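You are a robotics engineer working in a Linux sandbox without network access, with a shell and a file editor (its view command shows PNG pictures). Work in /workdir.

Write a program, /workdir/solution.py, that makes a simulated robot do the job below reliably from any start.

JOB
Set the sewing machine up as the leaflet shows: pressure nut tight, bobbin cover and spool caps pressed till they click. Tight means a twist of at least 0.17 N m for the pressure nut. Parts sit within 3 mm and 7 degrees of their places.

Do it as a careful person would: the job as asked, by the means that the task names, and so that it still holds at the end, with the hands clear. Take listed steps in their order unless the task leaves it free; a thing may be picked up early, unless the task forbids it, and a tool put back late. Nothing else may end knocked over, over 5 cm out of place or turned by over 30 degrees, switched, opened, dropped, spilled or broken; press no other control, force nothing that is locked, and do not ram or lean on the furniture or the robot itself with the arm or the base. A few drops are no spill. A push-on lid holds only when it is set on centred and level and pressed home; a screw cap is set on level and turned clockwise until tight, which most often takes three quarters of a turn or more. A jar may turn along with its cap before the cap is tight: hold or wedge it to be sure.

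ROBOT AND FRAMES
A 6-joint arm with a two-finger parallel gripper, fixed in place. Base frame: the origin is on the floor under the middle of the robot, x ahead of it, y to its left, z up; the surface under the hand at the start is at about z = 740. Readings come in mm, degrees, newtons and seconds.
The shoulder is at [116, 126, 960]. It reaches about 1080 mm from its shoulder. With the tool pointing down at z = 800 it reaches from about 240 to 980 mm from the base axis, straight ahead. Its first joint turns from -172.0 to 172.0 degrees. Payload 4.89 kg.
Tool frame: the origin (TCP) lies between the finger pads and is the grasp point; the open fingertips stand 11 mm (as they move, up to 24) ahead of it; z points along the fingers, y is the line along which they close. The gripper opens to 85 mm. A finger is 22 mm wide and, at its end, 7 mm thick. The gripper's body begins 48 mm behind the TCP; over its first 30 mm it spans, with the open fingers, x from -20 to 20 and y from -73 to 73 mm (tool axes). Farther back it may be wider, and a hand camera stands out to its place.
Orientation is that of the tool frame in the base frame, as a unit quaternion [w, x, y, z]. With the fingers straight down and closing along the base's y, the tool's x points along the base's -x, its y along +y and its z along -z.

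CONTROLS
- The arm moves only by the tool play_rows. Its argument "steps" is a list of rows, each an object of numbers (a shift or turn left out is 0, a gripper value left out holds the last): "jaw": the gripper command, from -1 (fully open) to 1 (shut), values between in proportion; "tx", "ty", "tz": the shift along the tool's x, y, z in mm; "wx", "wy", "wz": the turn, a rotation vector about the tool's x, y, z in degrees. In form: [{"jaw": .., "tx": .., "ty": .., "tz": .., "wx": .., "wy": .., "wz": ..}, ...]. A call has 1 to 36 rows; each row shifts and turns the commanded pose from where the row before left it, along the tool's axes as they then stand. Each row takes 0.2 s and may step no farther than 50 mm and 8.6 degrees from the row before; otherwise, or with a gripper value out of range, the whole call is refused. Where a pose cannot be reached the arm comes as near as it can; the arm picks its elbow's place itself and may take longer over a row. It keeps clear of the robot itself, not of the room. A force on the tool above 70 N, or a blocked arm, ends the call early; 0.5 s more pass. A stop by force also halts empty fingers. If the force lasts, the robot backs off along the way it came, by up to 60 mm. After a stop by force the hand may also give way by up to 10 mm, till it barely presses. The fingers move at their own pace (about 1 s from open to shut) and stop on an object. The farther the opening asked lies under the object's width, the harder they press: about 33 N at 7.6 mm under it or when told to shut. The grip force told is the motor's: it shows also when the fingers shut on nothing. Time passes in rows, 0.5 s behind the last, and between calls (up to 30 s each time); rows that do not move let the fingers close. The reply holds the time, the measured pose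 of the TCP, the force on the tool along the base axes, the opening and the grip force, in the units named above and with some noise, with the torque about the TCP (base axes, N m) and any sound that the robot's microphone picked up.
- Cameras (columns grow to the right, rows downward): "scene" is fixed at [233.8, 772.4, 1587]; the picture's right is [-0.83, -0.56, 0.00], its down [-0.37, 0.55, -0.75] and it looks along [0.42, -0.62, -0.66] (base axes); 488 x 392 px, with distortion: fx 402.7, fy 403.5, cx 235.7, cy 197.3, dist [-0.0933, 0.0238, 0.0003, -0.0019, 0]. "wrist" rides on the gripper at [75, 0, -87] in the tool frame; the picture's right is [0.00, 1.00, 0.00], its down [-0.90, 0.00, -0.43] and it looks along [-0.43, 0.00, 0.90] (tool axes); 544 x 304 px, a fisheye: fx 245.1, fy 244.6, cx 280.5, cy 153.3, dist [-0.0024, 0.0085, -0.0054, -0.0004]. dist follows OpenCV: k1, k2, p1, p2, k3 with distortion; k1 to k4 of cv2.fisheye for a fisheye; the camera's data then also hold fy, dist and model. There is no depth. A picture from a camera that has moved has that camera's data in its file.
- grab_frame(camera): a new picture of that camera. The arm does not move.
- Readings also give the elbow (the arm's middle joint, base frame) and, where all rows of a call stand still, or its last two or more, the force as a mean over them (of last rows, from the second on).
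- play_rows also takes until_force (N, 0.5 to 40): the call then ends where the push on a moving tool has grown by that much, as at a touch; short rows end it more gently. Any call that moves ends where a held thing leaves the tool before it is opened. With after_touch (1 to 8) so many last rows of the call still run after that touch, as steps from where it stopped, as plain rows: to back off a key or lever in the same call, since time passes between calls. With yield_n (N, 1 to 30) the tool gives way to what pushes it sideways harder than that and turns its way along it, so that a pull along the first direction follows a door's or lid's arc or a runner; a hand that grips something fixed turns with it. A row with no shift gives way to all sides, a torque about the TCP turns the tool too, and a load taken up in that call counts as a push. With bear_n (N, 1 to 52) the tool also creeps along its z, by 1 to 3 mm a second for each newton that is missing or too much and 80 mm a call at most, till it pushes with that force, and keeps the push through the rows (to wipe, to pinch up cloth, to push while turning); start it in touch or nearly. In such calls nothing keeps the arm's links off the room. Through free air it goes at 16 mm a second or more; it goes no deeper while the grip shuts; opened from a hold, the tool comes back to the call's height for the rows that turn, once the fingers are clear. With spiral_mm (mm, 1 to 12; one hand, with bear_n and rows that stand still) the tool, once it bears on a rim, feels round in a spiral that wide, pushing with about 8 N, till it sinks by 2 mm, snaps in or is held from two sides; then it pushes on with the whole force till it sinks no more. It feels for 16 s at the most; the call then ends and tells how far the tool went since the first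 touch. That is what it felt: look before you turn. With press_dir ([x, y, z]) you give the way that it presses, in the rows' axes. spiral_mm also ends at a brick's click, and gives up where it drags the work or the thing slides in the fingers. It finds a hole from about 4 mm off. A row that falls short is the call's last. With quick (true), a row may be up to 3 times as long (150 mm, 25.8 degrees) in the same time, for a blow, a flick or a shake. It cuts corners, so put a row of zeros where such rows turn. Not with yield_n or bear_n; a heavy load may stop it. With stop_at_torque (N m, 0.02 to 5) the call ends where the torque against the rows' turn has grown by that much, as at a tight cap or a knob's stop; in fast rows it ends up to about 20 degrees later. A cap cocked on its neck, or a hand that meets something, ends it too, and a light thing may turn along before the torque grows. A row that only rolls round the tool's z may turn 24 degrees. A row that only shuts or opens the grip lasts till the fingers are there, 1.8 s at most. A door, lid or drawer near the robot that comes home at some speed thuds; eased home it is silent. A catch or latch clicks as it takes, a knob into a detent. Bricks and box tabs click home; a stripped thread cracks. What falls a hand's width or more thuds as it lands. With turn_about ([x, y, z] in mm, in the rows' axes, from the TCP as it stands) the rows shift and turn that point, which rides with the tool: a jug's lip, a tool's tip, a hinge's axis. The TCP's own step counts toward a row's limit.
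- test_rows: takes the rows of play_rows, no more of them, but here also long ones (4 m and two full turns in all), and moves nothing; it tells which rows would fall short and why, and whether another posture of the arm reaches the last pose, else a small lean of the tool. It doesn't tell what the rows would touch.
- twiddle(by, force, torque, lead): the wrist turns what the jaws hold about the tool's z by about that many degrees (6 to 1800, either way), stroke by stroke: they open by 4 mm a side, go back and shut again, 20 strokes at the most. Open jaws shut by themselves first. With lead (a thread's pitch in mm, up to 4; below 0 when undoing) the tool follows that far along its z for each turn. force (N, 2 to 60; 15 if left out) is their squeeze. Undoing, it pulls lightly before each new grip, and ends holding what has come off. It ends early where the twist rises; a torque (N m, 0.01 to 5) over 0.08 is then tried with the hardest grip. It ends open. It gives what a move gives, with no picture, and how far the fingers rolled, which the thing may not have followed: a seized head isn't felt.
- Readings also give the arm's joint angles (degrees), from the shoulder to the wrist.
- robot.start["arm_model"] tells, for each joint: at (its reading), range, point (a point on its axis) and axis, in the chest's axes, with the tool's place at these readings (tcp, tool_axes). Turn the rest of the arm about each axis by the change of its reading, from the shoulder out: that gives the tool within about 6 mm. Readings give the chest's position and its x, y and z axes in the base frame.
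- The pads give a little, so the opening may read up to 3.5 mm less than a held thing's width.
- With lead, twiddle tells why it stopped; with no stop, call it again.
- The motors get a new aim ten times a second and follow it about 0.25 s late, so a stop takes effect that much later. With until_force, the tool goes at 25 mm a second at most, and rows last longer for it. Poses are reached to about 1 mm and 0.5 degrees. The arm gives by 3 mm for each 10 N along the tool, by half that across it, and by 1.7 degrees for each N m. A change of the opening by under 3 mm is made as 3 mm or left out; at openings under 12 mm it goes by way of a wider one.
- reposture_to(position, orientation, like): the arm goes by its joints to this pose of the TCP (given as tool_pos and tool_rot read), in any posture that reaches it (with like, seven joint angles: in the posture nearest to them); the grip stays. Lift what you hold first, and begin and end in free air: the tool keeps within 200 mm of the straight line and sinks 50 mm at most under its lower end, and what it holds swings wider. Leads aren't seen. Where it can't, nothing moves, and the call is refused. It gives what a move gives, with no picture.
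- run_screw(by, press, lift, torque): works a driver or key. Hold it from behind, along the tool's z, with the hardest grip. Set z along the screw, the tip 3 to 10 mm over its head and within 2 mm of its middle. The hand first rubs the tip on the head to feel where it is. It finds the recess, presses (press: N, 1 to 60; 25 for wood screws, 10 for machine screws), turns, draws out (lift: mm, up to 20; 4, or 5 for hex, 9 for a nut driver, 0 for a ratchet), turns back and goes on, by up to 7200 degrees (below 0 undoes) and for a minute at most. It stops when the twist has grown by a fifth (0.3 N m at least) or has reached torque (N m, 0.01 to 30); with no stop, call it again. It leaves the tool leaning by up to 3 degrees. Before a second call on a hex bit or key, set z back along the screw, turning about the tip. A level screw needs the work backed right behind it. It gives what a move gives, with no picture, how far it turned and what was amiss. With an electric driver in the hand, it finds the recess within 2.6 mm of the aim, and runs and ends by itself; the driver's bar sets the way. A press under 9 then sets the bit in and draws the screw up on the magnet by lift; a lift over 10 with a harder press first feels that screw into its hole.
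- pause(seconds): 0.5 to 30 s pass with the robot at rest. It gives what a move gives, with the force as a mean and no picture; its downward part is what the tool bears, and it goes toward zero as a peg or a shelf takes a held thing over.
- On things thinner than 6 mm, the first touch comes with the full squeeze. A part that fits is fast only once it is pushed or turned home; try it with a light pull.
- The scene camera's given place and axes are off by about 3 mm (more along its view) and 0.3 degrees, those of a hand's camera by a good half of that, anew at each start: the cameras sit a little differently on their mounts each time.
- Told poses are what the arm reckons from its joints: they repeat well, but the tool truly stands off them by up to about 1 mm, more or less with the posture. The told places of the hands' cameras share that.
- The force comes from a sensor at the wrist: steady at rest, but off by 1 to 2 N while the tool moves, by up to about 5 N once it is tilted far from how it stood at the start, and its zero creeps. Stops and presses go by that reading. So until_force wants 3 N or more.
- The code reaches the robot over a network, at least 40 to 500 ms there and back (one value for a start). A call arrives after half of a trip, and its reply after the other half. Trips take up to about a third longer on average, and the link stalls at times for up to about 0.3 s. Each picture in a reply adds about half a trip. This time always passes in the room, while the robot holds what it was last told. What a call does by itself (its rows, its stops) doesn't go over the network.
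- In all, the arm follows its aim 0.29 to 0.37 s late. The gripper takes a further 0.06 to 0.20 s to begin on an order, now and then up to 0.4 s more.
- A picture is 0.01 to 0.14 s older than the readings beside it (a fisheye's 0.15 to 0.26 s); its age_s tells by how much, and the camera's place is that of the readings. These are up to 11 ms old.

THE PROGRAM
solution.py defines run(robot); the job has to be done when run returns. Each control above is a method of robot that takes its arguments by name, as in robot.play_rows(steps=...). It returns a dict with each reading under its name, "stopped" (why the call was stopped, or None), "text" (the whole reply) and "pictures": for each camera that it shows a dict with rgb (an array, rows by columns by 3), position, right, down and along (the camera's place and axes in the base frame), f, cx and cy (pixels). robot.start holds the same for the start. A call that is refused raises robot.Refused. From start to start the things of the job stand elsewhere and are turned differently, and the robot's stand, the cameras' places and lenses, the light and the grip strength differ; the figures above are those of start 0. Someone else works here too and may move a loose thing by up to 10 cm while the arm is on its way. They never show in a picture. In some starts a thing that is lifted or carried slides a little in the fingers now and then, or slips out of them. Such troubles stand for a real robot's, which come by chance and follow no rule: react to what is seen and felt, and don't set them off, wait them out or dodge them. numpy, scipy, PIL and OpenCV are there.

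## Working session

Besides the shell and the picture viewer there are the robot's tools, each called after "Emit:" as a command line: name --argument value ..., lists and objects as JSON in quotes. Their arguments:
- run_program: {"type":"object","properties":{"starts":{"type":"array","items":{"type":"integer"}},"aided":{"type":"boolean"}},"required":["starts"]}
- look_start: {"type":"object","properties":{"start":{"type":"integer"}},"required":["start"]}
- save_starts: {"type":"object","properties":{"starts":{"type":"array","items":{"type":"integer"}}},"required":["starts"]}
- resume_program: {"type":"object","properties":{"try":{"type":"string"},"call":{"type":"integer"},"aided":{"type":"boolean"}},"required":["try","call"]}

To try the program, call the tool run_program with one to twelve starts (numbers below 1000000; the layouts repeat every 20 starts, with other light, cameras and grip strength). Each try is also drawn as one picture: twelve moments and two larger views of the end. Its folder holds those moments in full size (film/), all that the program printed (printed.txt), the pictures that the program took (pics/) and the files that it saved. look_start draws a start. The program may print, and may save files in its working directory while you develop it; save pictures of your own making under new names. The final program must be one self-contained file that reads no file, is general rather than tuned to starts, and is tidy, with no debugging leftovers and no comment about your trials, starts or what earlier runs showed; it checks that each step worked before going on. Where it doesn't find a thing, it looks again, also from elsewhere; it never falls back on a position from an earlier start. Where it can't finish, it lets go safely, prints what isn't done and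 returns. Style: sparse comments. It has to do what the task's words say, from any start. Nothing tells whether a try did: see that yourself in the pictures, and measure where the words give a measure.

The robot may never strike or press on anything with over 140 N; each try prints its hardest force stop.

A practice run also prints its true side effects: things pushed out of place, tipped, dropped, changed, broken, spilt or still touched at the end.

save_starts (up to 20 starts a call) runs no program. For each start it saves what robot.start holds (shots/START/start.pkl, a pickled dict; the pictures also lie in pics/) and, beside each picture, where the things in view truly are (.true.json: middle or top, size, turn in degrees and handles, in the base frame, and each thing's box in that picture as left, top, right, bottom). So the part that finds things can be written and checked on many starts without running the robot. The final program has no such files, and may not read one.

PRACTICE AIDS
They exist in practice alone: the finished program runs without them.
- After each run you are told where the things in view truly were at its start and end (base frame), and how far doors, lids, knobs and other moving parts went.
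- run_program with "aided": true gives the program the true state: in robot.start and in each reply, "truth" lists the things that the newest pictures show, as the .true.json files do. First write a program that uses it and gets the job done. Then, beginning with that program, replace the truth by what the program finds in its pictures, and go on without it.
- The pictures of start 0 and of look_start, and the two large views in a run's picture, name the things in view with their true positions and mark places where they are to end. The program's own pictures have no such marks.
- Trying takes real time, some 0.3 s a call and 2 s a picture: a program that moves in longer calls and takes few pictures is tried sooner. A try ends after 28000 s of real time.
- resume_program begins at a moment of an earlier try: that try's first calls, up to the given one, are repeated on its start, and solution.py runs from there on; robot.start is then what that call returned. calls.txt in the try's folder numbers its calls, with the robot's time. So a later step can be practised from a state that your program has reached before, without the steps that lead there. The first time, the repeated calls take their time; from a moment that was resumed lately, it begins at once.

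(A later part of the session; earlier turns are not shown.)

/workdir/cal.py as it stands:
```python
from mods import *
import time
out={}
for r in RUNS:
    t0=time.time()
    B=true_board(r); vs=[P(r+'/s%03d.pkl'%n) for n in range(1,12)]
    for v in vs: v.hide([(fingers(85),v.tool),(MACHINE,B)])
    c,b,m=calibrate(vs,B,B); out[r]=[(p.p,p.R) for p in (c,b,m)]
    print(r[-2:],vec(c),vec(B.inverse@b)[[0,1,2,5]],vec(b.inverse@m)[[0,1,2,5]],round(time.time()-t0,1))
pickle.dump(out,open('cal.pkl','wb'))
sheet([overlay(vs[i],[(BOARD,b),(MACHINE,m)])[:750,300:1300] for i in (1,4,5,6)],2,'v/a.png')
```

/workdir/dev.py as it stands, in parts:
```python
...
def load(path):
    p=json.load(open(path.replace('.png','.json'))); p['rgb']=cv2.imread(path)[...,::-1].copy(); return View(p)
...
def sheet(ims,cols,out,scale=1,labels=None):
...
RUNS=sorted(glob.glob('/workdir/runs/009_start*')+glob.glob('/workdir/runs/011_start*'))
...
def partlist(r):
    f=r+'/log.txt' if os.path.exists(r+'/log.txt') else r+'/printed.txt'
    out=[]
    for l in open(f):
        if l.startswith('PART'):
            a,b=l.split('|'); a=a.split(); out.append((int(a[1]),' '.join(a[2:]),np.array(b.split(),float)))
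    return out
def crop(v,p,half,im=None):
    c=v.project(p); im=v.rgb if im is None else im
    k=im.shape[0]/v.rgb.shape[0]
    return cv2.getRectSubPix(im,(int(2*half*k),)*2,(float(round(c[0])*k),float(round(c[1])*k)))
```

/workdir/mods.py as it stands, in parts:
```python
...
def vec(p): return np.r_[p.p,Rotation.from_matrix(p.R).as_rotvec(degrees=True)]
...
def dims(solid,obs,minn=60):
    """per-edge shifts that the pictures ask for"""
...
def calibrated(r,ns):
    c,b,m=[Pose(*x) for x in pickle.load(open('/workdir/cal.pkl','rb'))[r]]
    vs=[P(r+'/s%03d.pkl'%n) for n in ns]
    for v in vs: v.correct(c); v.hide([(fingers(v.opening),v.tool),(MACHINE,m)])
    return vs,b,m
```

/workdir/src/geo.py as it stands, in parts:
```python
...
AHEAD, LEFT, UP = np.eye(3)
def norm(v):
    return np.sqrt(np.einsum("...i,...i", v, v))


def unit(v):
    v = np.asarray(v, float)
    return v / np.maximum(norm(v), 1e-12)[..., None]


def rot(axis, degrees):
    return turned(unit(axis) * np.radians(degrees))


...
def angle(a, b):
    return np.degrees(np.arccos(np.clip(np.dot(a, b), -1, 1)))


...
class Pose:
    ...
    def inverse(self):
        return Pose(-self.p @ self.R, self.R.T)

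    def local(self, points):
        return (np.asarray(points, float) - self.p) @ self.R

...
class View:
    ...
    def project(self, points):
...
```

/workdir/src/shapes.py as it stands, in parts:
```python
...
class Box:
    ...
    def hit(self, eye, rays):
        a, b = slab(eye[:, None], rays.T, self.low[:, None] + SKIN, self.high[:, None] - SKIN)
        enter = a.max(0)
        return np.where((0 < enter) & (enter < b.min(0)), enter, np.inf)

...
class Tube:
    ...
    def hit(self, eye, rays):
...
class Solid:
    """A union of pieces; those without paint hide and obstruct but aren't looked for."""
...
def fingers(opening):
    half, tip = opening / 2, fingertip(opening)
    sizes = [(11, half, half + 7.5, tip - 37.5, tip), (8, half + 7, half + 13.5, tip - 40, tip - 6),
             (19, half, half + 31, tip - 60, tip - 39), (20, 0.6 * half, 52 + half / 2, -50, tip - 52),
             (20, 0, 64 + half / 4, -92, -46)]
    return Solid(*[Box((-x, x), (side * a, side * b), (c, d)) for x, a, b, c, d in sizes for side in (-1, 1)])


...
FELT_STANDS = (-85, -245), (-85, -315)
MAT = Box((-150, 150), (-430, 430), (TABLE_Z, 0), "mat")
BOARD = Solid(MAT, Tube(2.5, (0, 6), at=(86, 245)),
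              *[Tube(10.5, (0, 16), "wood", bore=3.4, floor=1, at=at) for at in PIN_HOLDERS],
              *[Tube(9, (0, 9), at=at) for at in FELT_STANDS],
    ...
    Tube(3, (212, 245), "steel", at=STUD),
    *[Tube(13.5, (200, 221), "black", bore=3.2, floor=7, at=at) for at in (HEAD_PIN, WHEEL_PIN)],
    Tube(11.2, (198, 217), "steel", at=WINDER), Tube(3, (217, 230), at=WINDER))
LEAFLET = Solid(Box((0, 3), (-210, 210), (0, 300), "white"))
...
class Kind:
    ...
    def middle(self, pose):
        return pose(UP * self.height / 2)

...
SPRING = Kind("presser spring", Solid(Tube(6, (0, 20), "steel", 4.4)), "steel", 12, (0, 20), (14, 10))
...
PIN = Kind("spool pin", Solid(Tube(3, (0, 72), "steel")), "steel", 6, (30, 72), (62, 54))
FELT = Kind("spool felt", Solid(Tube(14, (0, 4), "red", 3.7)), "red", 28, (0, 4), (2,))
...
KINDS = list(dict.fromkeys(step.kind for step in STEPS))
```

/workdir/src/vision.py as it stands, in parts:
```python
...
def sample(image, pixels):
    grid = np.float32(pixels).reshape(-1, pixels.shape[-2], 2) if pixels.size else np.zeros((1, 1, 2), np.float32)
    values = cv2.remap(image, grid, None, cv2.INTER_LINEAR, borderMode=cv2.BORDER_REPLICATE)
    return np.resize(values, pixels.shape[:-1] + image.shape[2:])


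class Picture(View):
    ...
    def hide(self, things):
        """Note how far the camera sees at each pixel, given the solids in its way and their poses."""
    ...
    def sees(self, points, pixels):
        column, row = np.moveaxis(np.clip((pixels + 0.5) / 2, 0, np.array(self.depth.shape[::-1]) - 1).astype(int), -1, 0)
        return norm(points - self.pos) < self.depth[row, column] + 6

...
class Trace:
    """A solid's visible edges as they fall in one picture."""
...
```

View /workdir/v/a.png

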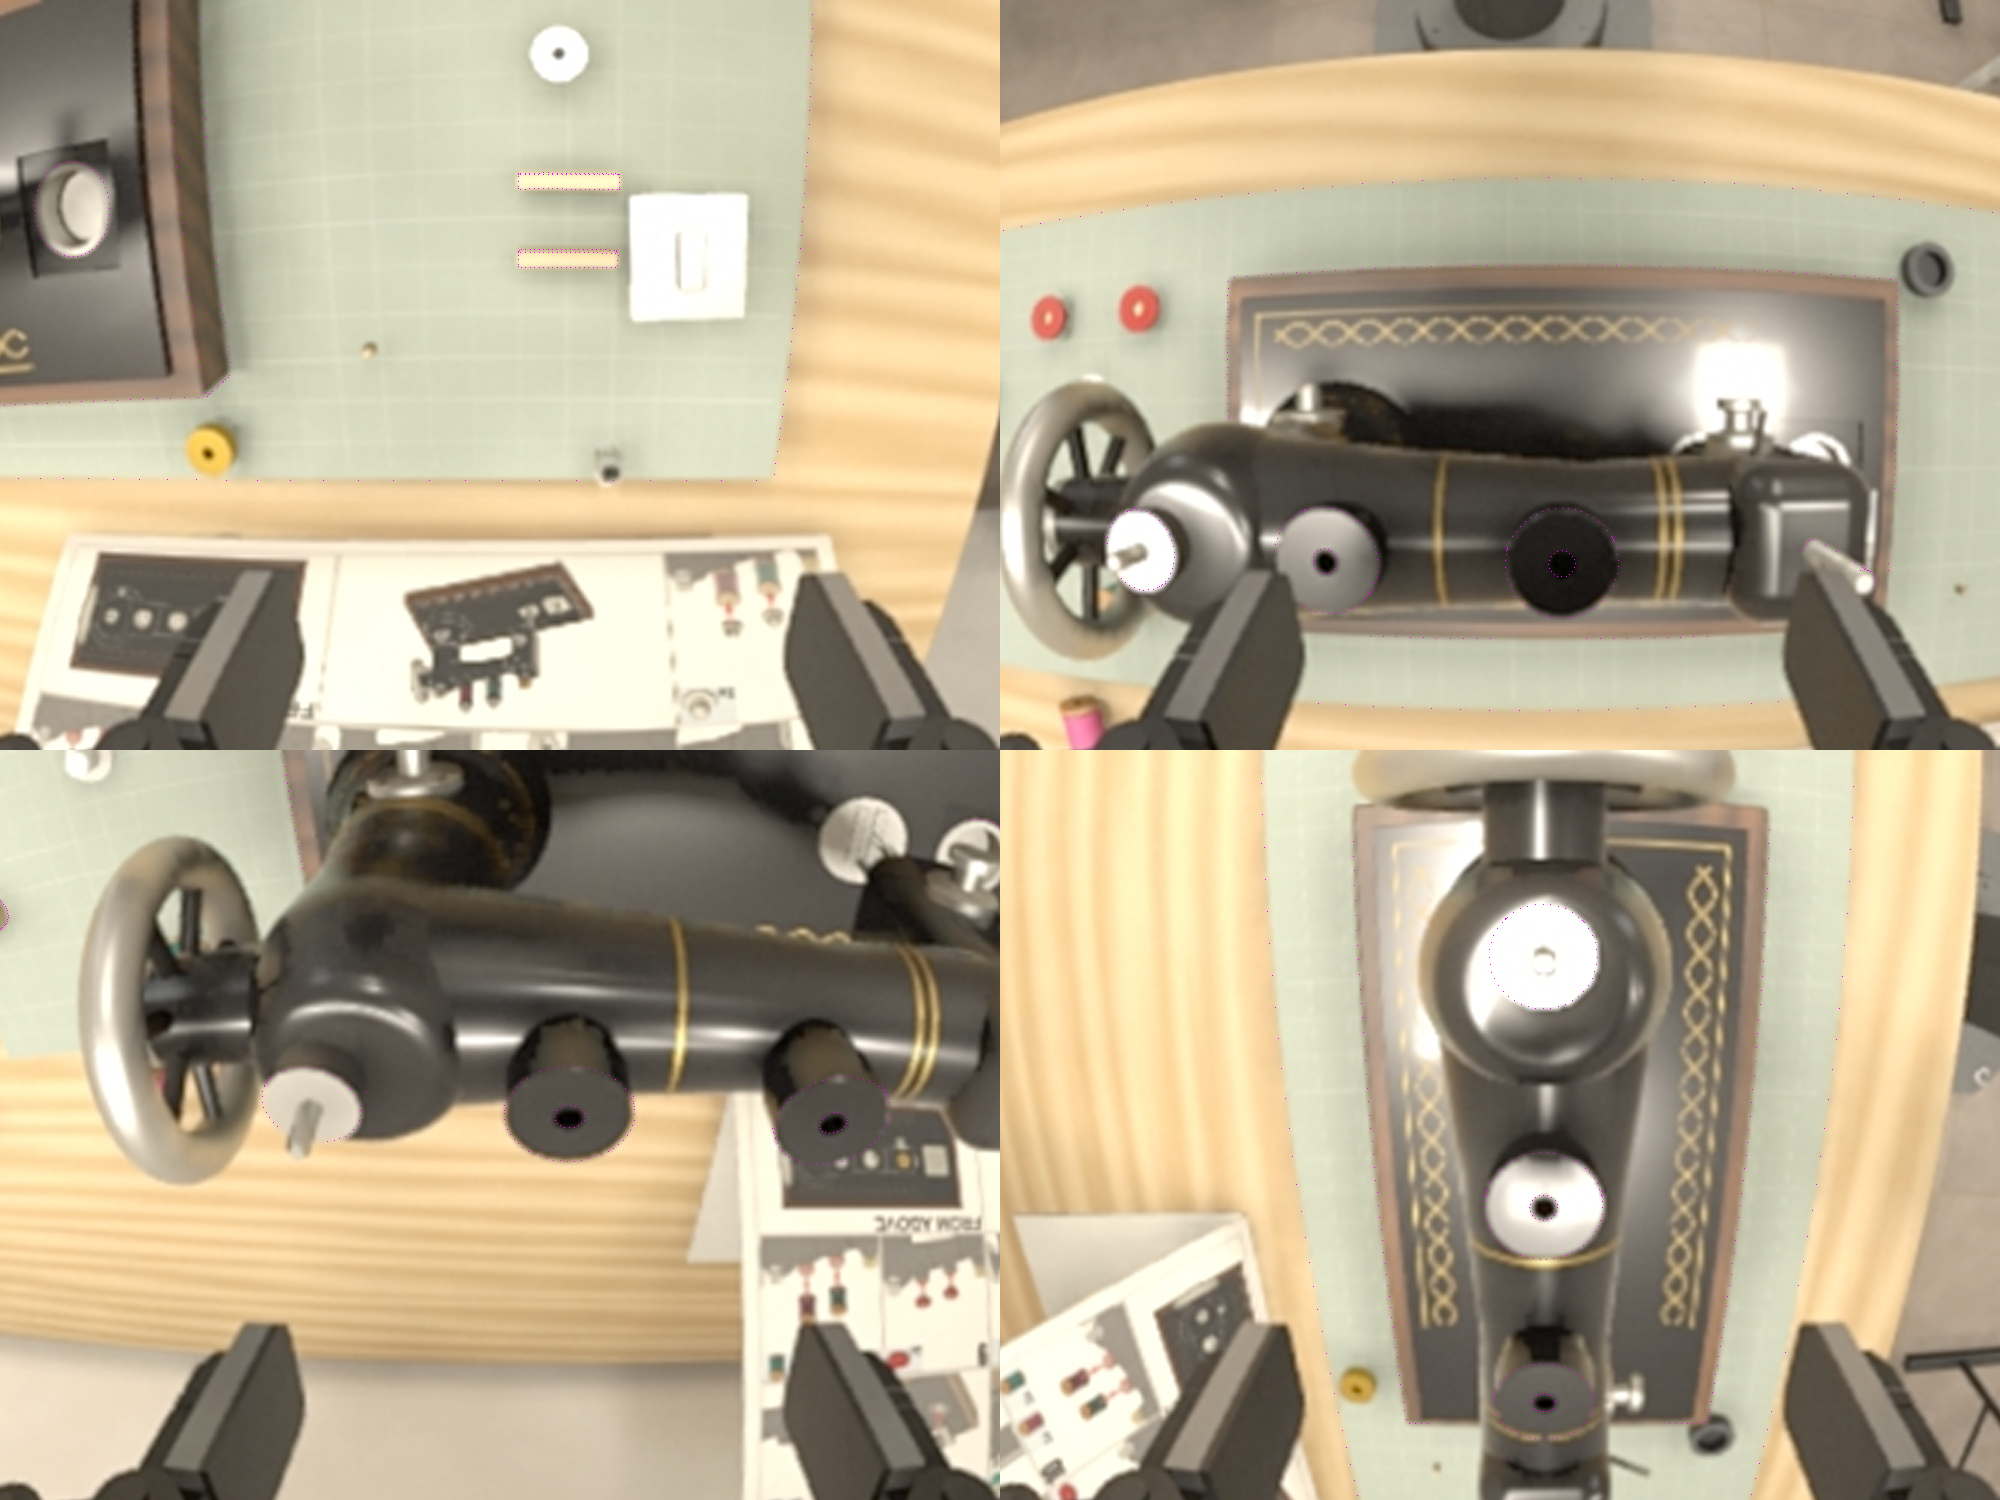

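```bash
cd /workdir; export OMP_NUM_THREADS=1 OPENBLAS_NUM_THREADS=1
sed -i 's/MAT = Box((-150, 150), (-430, 430)/MAT = Box((-149.2, 149.2), (-429, 429)/; s/Tube(10.5, (0, 16), "wood", bore=3.4/Tube(10.8, (0, 16), "wood", bore=3.2/; s/"black", bore=3.2, floor=7/"black", bore=2.9, floor=7/; s/Tube(11.2, (198, 217)/Tube(11.4, (198, 217)/' src/shapes.py
python3 cal.py | cut -c1-120 | head -6
cat >> mods.py <<'EOF'
KN={k.name:k for k in KINDS}
def true_pose(t,B):
    k=KN[t['name']]; c=np.array(t['centre']); q=B.local(c)
    out=B.R@(np.array([np.sign(q[0]),0,0]) if abs(q[0])-150>abs(q[1])-430 else np.array([0,np.sign(q[1]),0]))
    R=rot(np.cross(UP,out),t['tilt'])@rot(UP,t['yaw'])
    return Pose(c-R[:,2]*k.height/2,R)
def closeups(r):
    L=partlist(r); G={}
    for n,nm,p in L: G.setdefault((nm,tuple(p)),[]).append(n)
    for (nm,p),ns in G.items():
        vs,b,m=calibrated(r,ns)
        ts=[[t for t in v.r['truth'] if t['name']==nm and norm(np.array(t['centre'])-p)<3] for v in vs]
        if all(ts): yield KN[nm],ts[0][0],vs,b,m,ns
EOF
cat > t.py <<'EOF'
from mods import *
pads=Solid(*[Box((-11,11),(s*42.6,s*50),(-26,11),'black') for s in(-1,1)],*fingers(85).pieces[2:])
F=[];O={}
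for r in RUNS:
    vs,b,m=calibrated(r,(1,2,4,6,9,10))
    for v in vs: v.hide([])
    F.append(np.median([vec(v.tool.inverse@fit([v],pads,v.tool,[3,3,3,.01,.01,.01],frame=v.tool))[:3] for v in vs],0))
    for k,t,vs,b,m,ns in closeups(r):
        p0=true_pose(t,b)
        if t['tilt']==0: p0.p[2]=b.p[2]+{FELT:9,PIN:0}.get(k,0)
        p=fit(vs,k.solid,p0,[3,3,.05,.01,.01,5] if t['tilt']==0 else [3,3,3,8,8,8],(3,2,2))
        O[r,tuple(ns)]=(k.name,t,p.p,p.R)
print(np.mean(F,0),np.std(F,0)); print(np.array(F).T)
pickle.dump(O,open('parts.pkl','wb'))
for k in KINDS:
    E=np.array([k.middle(Pose(p,R))-t['centre'] for n,t,p,R in O.values() if n==k.name and t['tilt']==0])
    if len(E): print(k.name,len(E),E.mean(0),E.std(0))
    obs=[]
    for (r,ns),(n,t,p,R) in O.items():
        if n==k.name: obs+=[(v,Pose(p,R)) for v in calibrated(r,ns)[0]]
    dims(k.solid,obs,100)
EOF
python3 t.py
```

```text
22 [-0.95 -0.93 -0.15 -0.14  0.02  0.19] [ 0.55  0.06 -0.36 -0.01] [-0.51  0.07 -0.02 -0.03] 3.1
25 [ 1.1   1.07  2.26 -0.09 -0.02 -0.15] [-0.12 -0.4  -0.06  0.07] [ 0.06  0.21  0.04 -0.  ] 3.0
26 [-1.34  1.18 -1.85 -0.03  0.1  -0.11] [ 0.    0.63 -1.04  0.04] [-0.34 -0.18  0.38 -0.04] 2.7
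23 [ 0.48  2.12 -0.63 -0.06  0.02  0.24] [ 1.36 -1.09 -0.23 -0.02] [-0.34 -0.   -0.11 -0.05] 2.7
27 [-1.19  1.26  1.66  0.    0.19  0.12] [ 0.68  0.21 -0.36 -0.01] [-0.43 -0.12  0.24 -0.06] 2.8
28 [ 2.12 -0.35  1.91 -0.    0.09 -0.  ] [ 0.13  0.82 -0.08  0.04] [-0.33  0.25  0.13 -0.03] 2.7
[ 1.12  0.21 -0.45] [0.4  0.11 0.35]
[[ 1.33  1.48  1.09  1.3   1.43  0.51  1.15  0.9   1.43  0.44  1.44  1.34  1.36  1.4   0.2 ]
 [ 0.27  0.1   0.15  0.23  0.2   0.1   0.27  0.33  0.27  0.05  0.18  0.14  0.34  0.04  0.46]
 [ 0.02 -0.55 -0.01 -0.98 -0.29  0.04 -0.57 -0.41 -0.54 -0.14 -0.27 -1.22 -0.58 -0.67 -0.53]]
bobbin case 9 [ 0.24  0.23 -0.32] [0.29 0.27 0.42]
   0 r=11.0 z=14.0 1056 [-0.38  0.06  0.03 -0.01] trust 0.76 rms 0.35
   0 r=11.0 z=2.0 490 [ 0.11  0.32 -0.04  0.03] trust 0.70 rms 0.60
   0 r=16.0 side 432 [-0.37  0.   -0.01 -0.03] trust 0.73 rms 0.53
   0 r=16.0 z=0.0 611 [-0.54  1.35 -0.02  0.03] trust 0.64 rms 0.47
   0 r=16.0 z=14.0 1344 [-0.14 -0.45  0.03  0.01] trust 0.74 rms 0.47
full bobbin 11 [ 0.3   0.3  -0.38] [0.41 0.37 0.25]
   0 r=10.3 z=0.0 529 [-0.18  1.81 -0.01  0.  ] trust 0.70 rms 0.43
   0 r=10.3 z=1.2 563 [-0.15  0.74 -0.01  0.  ] trust 0.76 rms 0.42
   0 r=3.0 z=1.2 168 [-0.27  0.5  -0.12  0.02] trust 0.75 rms 0.64
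   0 r=9.8 z=1.2 482 [ 0.08  0.24 -0.01 -0.03] trust 0.78 rms 0.39
   1 r=3.0 z=1.2 168 [-0.27  0.5  -0.12  0.02] trust 0.75 rms 0.64
   1 r=3.0 z=10.5 568 [-0.56  1.16 -0.06  0.05] trust 0.78 rms 0.34
   1 r=9.8 side 124 [-0.11 -0.    0.04 -0.04] trust 0.76 rms 0.48
   1 r=9.8 z=1.2 482 [ 0.08  0.24 -0.01 -0.03] trust 0.78 rms 0.39
   2 r=10.3 z=10.5 542 [-0.06 -0.02  0.   -0.02] trust 0.78 rms 0.32
   2 r=10.3 z=11.7 1066 [ 0.11 -0.52 -0.01  0.01] trust 0.76 rms 0.36
   2 r=3.0 z=10.5 568 [-0.56  1.16 -0.06  0.05] trust 0.78 rms 0.34
   2 r=3.0 z=11.7 520 [-0.56  0.07 -0.02  0.03] trust 0.76 rms 0.34
bobbin cover 9 [0.97 0.45 0.25] [0.49 0.38 0.38]
   0 x=-24.0 z=0.0 216 [0.1  1.14] trust 0.75 rms 0.38
   0 x=-24.0 z=2.5 708 [-0.2   0.49] trust 0.73 rms 0.53
   0 x=-5.5 z=2.5 114 [0.17 0.32] trust 0.64 rms 0.61
   0 x=24.0 z=0.0 273 [0.2  1.81] trust 0.75 rms 0.44
   0 x=24.0 z=2.5 687 [0.13 0.42] trust 0.75 rms 0.50
   0 x=5.5 z=2.5 212 [-0.13  0.16] trust 0.61 rms 0.76
   0 y=-26.0 z=0.0 208 [-0.03  1.26] trust 0.75 rms 0.44
   0 y=-26.0 z=2.5 653 [-0.23  0.22] trust 0.73 rms 0.44
   0 y=26.0 z=0.0 389 [0.2 1.7] trust 0.74 rms 0.51
   0 y=26.0 z=2.5 660 [0.26 0.26] trust 0.74 rms 0.49
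   1 x=-5.5 z=13.0 364 [ 0.04 -0.77] trust 0.62 rms 0.62
   1 x=-5.5 z=2.5 114 [0.17 0.32] trust 0.64 rms 0.61
   1 x=5.5 y=13.0 112 [-0.28 -0.2 ] trust 0.58 rms 0.64
   1 x=5.5 z=13.0 364 [-0.1  -0.76] trust 0.63 rms 0.69
   1 x=5.5 z=2.5 212 [-0.13  0.16] trust 0.61 rms 0.76
   1 y=-13.0 z=13.0 156 [ 0.32 -0.68] trust 0.56 rms 0.83
   1 y=13.0 z=13.0 156 [-0.29 -0.59] trust 0.56 rms 0.74
presser spring 13 [ 0.29  0.42 -0.24] [0.44 0.44 0.38]
   0 r=4.4 z=20.0 520 [-0.1   0.12  0.02  0.1 ] trust 0.75 rms 0.54
   0 r=6.0 side 676 [-0.23 -0.   -0.01 -0.03] trust 0.65 rms 0.63
   0 r=6.0 z=0.0 326 [-0.46  0.71  0.06 -0.03] trust 0.60 rms 0.64
   0 r=6.0 z=20.0 624 [-0.41 -0.13  0.05 -0.05] trust 0.56 rms 0.87
pressure nut 13 [ 0.16  0.43 -0.25] [0.35 0.55 0.38]
   0 r=12.4 side 468 [-0.78  0.   -0.01 -0.05] trust 0.68 rms 0.51
   0 r=12.4 z=0.0 612 [-0.89 -3.83  0.23  0.1 ] trust 0.19 rms 1.44
   0 r=12.4 z=14.0 1274 [-0.22 -0.6  -0.01 -0.  ] trust 0.71 rms 0.65
   0 r=3.0 z=14.0 520 [-0.13  0.66 -0.02  0.01] trust 0.78 rms 0.28
empty bobbin 11 [ 0.15  0.71 -0.3 ] [0.41 0.36 0.33]
   0 r=10.3 z=0.0 496 [-0.33 -0.18  0.01 -0.03] trust 0.69 rms 0.50
   0 r=10.3 z=1.2 526 [-0.27 -0.59  0.   -0.02] trust 0.71 rms 0.53
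   0 r=3.0 z=1.2 162 [-0.02  0.26 -0.05 -0.02] trust 0.78 rms 0.42
   1 r=3.0 z=1.2 162 [-0.02  0.26 -0.05 -0.02] trust 0.78 rms 0.42
   1 r=3.0 z=10.5 518 [-0.54  1.27  0.04  0.04] trust 0.78 rms 0.32
   2 r=10.3 z=10.5 502 [-0.02  0.45  0.03 -0.02] trust 0.75 rms 0.43
   2 r=10.3 z=11.7 984 [ 0.01 -0.33  0.01  0.  ] trust 0.74 rms 0.37
   2 r=3.0 z=10.5 518 [-0.54  1.27  0.04  0.04] trust 0.78 rms 0.32
   2 r=3.0 z=11.7 480 [-0.5   0.11  0.03  0.04] trust 0.76 rms 0.32
spool pin 15 [-0.05  0.17 -0.18] [0.41 0.44 0.43]
   0 r=3.0 side 2880 [-0.12  0.   -0.04  0.09] trust 0.67 rms 0.49
   0 r=3.0 z=0.0 331 [-0.3  -0.95  0.71 -0.48] trust 0.25 rms 1.35
   0 r=3.0 z=72.0 600 [-0.44  0.06 -0.09 -0.01] trust 0.69 rms 0.62
spool felt 15 [-0.01  0.17 -0.19] [0.31 0.35 0.43]
   0 r=14.0 side 120 [-0.51  0.   -0.05 -0.02] trust 0.77 rms 0.20
   0 r=14.0 z=0.0 798 [-0.66  1.38 -0.01  0.1 ] trust 0.64 rms 0.33
   0 r=14.0 z=4.0 1680 [-0.27 -0.74  0.02  0.  ] trust 0.77 rms 0.37
   0 r=3.7 z=0.0 265 [-0.16  1.68 -0.11  0.2 ] trust 0.74 rms 0.37
   0 r=3.7 z=4.0 600 [-0.65 -0.5  -0.02  0.02] trust 0.74 rms 0.35
teal spool 12 [-0.29  0.44  0.2 ] [0.45 0.41 0.33]
   0 r=14.0 z=3.5 811 [-0.72 -0.32  0.05 -0.12] trust 0.60 rms 0.82
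   0 r=15.0 side 120 [-0.99  0.    0.06 -0.37] trust 0.46 rms 1.06
   0 r=15.0 z=0.0 803 [-0.24  0.09 -0.03 -0.03] trust 0.56 rms 0.90
   0 r=15.0 z=3.5 957 [-0.42 -0.74  0.24 -0.14] trust 0.51 rms 1.22
   1 r=14.0 side 1104 [-0.3  -0.   -0.02  0.06] trust 0.73 rms 0.69
   1 r=14.0 z=3.5 811 [-0.72 -0.32  0.05 -0.12] trust 0.60 rms 0.82
   1 r=3.7 z=39.5 426 [-0.31  1.66 -0.14 -0.12] trust 0.64 rms 1.04
   2 r=15.0 side 120 [-0.17  0.    0.01  0.04] trust 0.76 rms 0.37
   2 r=15.0 z=39.5 812 [-0.29 -0.4   0.    0.03] trust 0.74 rms 0.47
   2 r=15.0 z=43.0 1625 [ 0.18 -0.53  0.08  0.04] trust 0.69 rms 0.76
   2 r=3.7 z=39.5 426 [-0.31  1.66 -0.14 -0.12] trust 0.64 rms 1.04
   2 r=3.7 z=43.0 560 [-0.61  0.54 -0.07  0.05] trust 0.71 rms 0.50
pink spool 11 [0.03 0.23 0.29] [0.51 0.38 0.48]
   0 r=14.0 z=3.5 711 [ 0.08  1.3  -0.01  0.01] trust 0.73 rms 0.56
   0 r=15.0 side 120 [-0.69  0.   -0.01 -0.02] trust 0.72 rms 0.44
   0 r=15.0 z=0.0 913 [-1.04 -0.    0.11 -0.14] trust 0.48 rms 0.84
   0 r=15.0 z=3.5 938 [-0.73  1.05  0.05 -0.05] trust 0.63 rms 0.66
   1 r=14.0 side 1116 [ 0.15  0.   -0.   -0.  ] trust 0.78 rms 0.37
   1 r=14.0 z=3.5 711 [ 0.08  1.3  -0.01  0.01] trust 0.73 rms 0.56
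   1 r=14.0 z=39.5 141 [-0.28 -0.75  0.31 -0.28] trust 0.54 rms 0.79
   1 r=3.7 z=39.5 398 [-0.93  3.51 -0.03 -0.01] trust 0.68 rms 0.57
   2 r=14.0 z=39.5 141 [-0.28 -0.75  0.31 -0.28] trust 0.54 rms 0.79
   2 r=15.0 side 120 [-0.25  0.    0.02  0.06] trust 0.75 rms 0.53
   2 r=15.0 z=39.5 827 [-0.27 -0.53 -0.02 -0.01] trust 0.70 rms 0.62
   2 r=15.0 z=43.0 1541 [ 0.06 -0.71 -0.09  0.1 ] trust 0.70 rms 0.75
   2 r=3.7 z=39.5 398 [-0.93  3.51 -0.03 -0.01] trust 0.68 rms 0.57
   2 r=3.7 z=43.0 500 [-0.64  0.32  0.02  0.03] trust 0.73 rms 0.41
spool cap 23 [0.11 0.46 0.31] [0.36 0.45 0.46]
   0 r=13.5 side 224 [-0.01 -0.   -0.02 -0.01] trust 0.76 rms 0.37
   0 r=13.5 z=0.0 1437 [-0.32  0.71  0.01 -0.02] trust 0.71 rms 0.58
   0 r=13.5 z=3.0 2820 [ 0.01 -0.31 -0.    0.03] trust 0.75 rms 0.45
   0 r=6.8 z=3.0 782 [-0.06  0.11 -0.01 -0.01] trust 0.60 rms 0.44
   1 r=6.8 side 896 [-0.2   0.    0.04  0.05] trust 0.60 rms 0.63
   1 r=6.8 z=15.0 1512 [-0.2   0.02 -0.03  0.03] trust 0.68 rms 0.69
   1 r=6.8 z=3.0 782 [-0.06  0.11 -0.01 -0.01] trust 0.60 rms 0.44
```

```bash
cd /workdir; export OMP_NUM_THREADS=1 OPENBLAS_NUM_THREADS=1
cat > t.py <<'EOF'
from mods import *
O=pickle.load(open('parts.pkl','rb')); CAL=pickle.load(open('cal.pkl','rb'))
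best={}; C={}
rng=np.random.default_rng(0)
for r in RUNS:
    n=len(glob.glob(r+'/s0*.pkl'))
    vs,b,m=calibrated(r,[i for i in range(1,n+1) if i<12 or i%2==0])
    parts=[(KN[nm],Pose(p,R)) for (rr,ns),(nm,t,p,R) in O.items() if rr==r]
    g=b(np.c_[rng.uniform(-200,200,3000),rng.uniform(-480,480,3000),np.zeros(3000)]); q=b.local(g)
    free=np.min([norm(g-p.p) for k,p in parts],0)>35
    mat=g[(abs(q[:,0])<142)&(abs(q[:,1])<420)&free]; tab=g[((abs(q[:,0])>162)|(abs(q[:,1])>445))&free&((q[:,0]<170)|(q[:,1]<0))]-10*UP
    def col(v,pts):
        px=v.project(pts); return sample(v.tone,px)[v.sees(pts,px)&(norm(pts-v.pos)<420)]
    ref=np.median(np.concatenate([col(v,mat) for v in vs[:11]]),0); print(r[-2:],ref,end=' ')
    for v in vs:
        C.setdefault('mat',[]).append((r,col(v,mat[:150])-ref)); C.setdefault('table',[]).append((r,col(v,tab[:150])-ref))
        for k,p in parts:
            pts,paints=k.solid.coat; eye=p.local(v.pos); s=k.solid.hit(eye,pts-eye)>1
            c=k.middle(p); d=v.pos-c
            if not v.sees(c[None],v.project(c[None]))[0] or norm(d)>400: continue
            e=Trace(v,k.solid,p).pixels
            if not len(e): continue
            s&=norm(v.project(p(pts))[:,None]-e).min(1)>1.3
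            for pa in set(paints): C.setdefault(pa if k not in(SPRING,PIN) else k.name,[]).append((r,col(v,p(pts[s&(paints==pa)]))-ref))
            best.setdefault(k.name,[]).append((np.sin(np.radians(angle(unit(d),p.axis)))**3/norm(d),crop(v,c,24)))
pickle.dump(C,open('colours.pkl','wb')); print()
im=np.zeros((900,1500,3),np.uint8)
cols=dict(mat=(0,255,0),table=(160,110,50),steel=(150,150,255),white=(255,255,255),black=(90,90,90),brass=(255,255,0),red=(255,0,0),teal=(0,200,200),pink=(255,0,255),wood=(255,128,0))
for k,L in C.items():
    A=np.concatenate([a for r,a in L]); print(k,len(A),*np.percentile(A,[2,15,50,85,98],axis=0).T)
sheet([c for k in ('pressure nut','presser spring','spool cap','bobbin case') for s,c in sorted(best[k],key=lambda x:-x[0])[:6]],6,'v/a.png',5)
EOF
python3 t.py
```

```text
22 [ 5.18 -0.01  0.17] 25 [ 5.02 -0.03  0.12] 26 [ 5.05 -0.07  0.12] 23 [ 5.13 -0.08  0.06] 27 [ 5.08 -0.01  0.11] 28 [ 5.   -0.05  0.12] 29 [ 5.2  -0.01  0.13] 32 [ 5.03 -0.04  0.12] 33 [ 5.03 -0.02  0.12] 34 [ 5.03 -0.04  0.15] 35 [ 5.02 -0.06  0.15] 36 [ 4.98 -0.05  0.11] 37 [ 5.21 -0.04  0.09] 38 [ 5.15 -0.08  0.07] 40 [ 5.42 -0.02  0.16] 
mat 7661 [-0.48 -0.17 -0.    0.1   0.17] [-0.01 -0.01 -0.    0.01  0.08] [-0.02 -0.01 -0.    0.01  0.03]
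table 8423 [-0.21 -0.05  0.06  0.16  0.24] [0.08 0.19 0.21 0.23 0.25] [0.13 0.16 0.18 0.21 0.24]
steel 39398 [-0.46 -0.17  0.1   0.39  0.52] [0.01 0.05 0.07 0.08 0.1 ] [-0.16 -0.08 -0.04 -0.01  0.01]
teal 15610 [-0.92 -0.72 -0.58 -0.37 -0.14] [-0.76 -0.69 -0.55 -0.32  0.04] [-0.06 -0.03 -0.    0.03  0.12]
black 8607 [-1.2  -1.03 -0.74 -0.5  -0.32] [-0.01  0.01  0.04  0.06  0.14] [-0.11 -0.1  -0.07 -0.02  0.04]
brass 10618 [-0.82 -0.64 -0.37  0.01  0.35] [0.02 0.09 0.26 0.3  0.31] [0.04 0.24 0.69 0.79 0.84]
presser spring 2774 [-0.58 -0.38 -0.2  -0.02  0.15] [0.02 0.03 0.06 0.08 0.11] [-0.05 -0.03 -0.    0.02  0.06]
white 17130 [-0.28 -0.06  0.2   0.38  0.47] [0.02 0.06 0.07 0.08 0.1 ] [-0.16 -0.06 -0.05 -0.03 -0.01]
wood 20853 [-0.83 -0.44 -0.08  0.07  0.16] [0.14 0.28 0.31 0.35 0.38] [0.15 0.22 0.27 0.3  0.34]
pink 11917 [-0.89 -0.7  -0.52 -0.28 -0.13] [0.47 0.62 0.76 0.84 0.88] [-0.48 -0.43 -0.36 -0.22 -0.05]
spool pin 5396 [-0.46 -0.3  -0.2  -0.02  0.43] [0.02 0.05 0.12 0.19 0.22] [-0.07  0.02  0.08  0.16  0.2 ]
red 7225 [-0.96 -0.78 -0.64 -0.45 -0.16] [0.5  0.77 0.98 1.04 1.09] [-0.07 -0.05 -0.03 -0.02  0.01]
```

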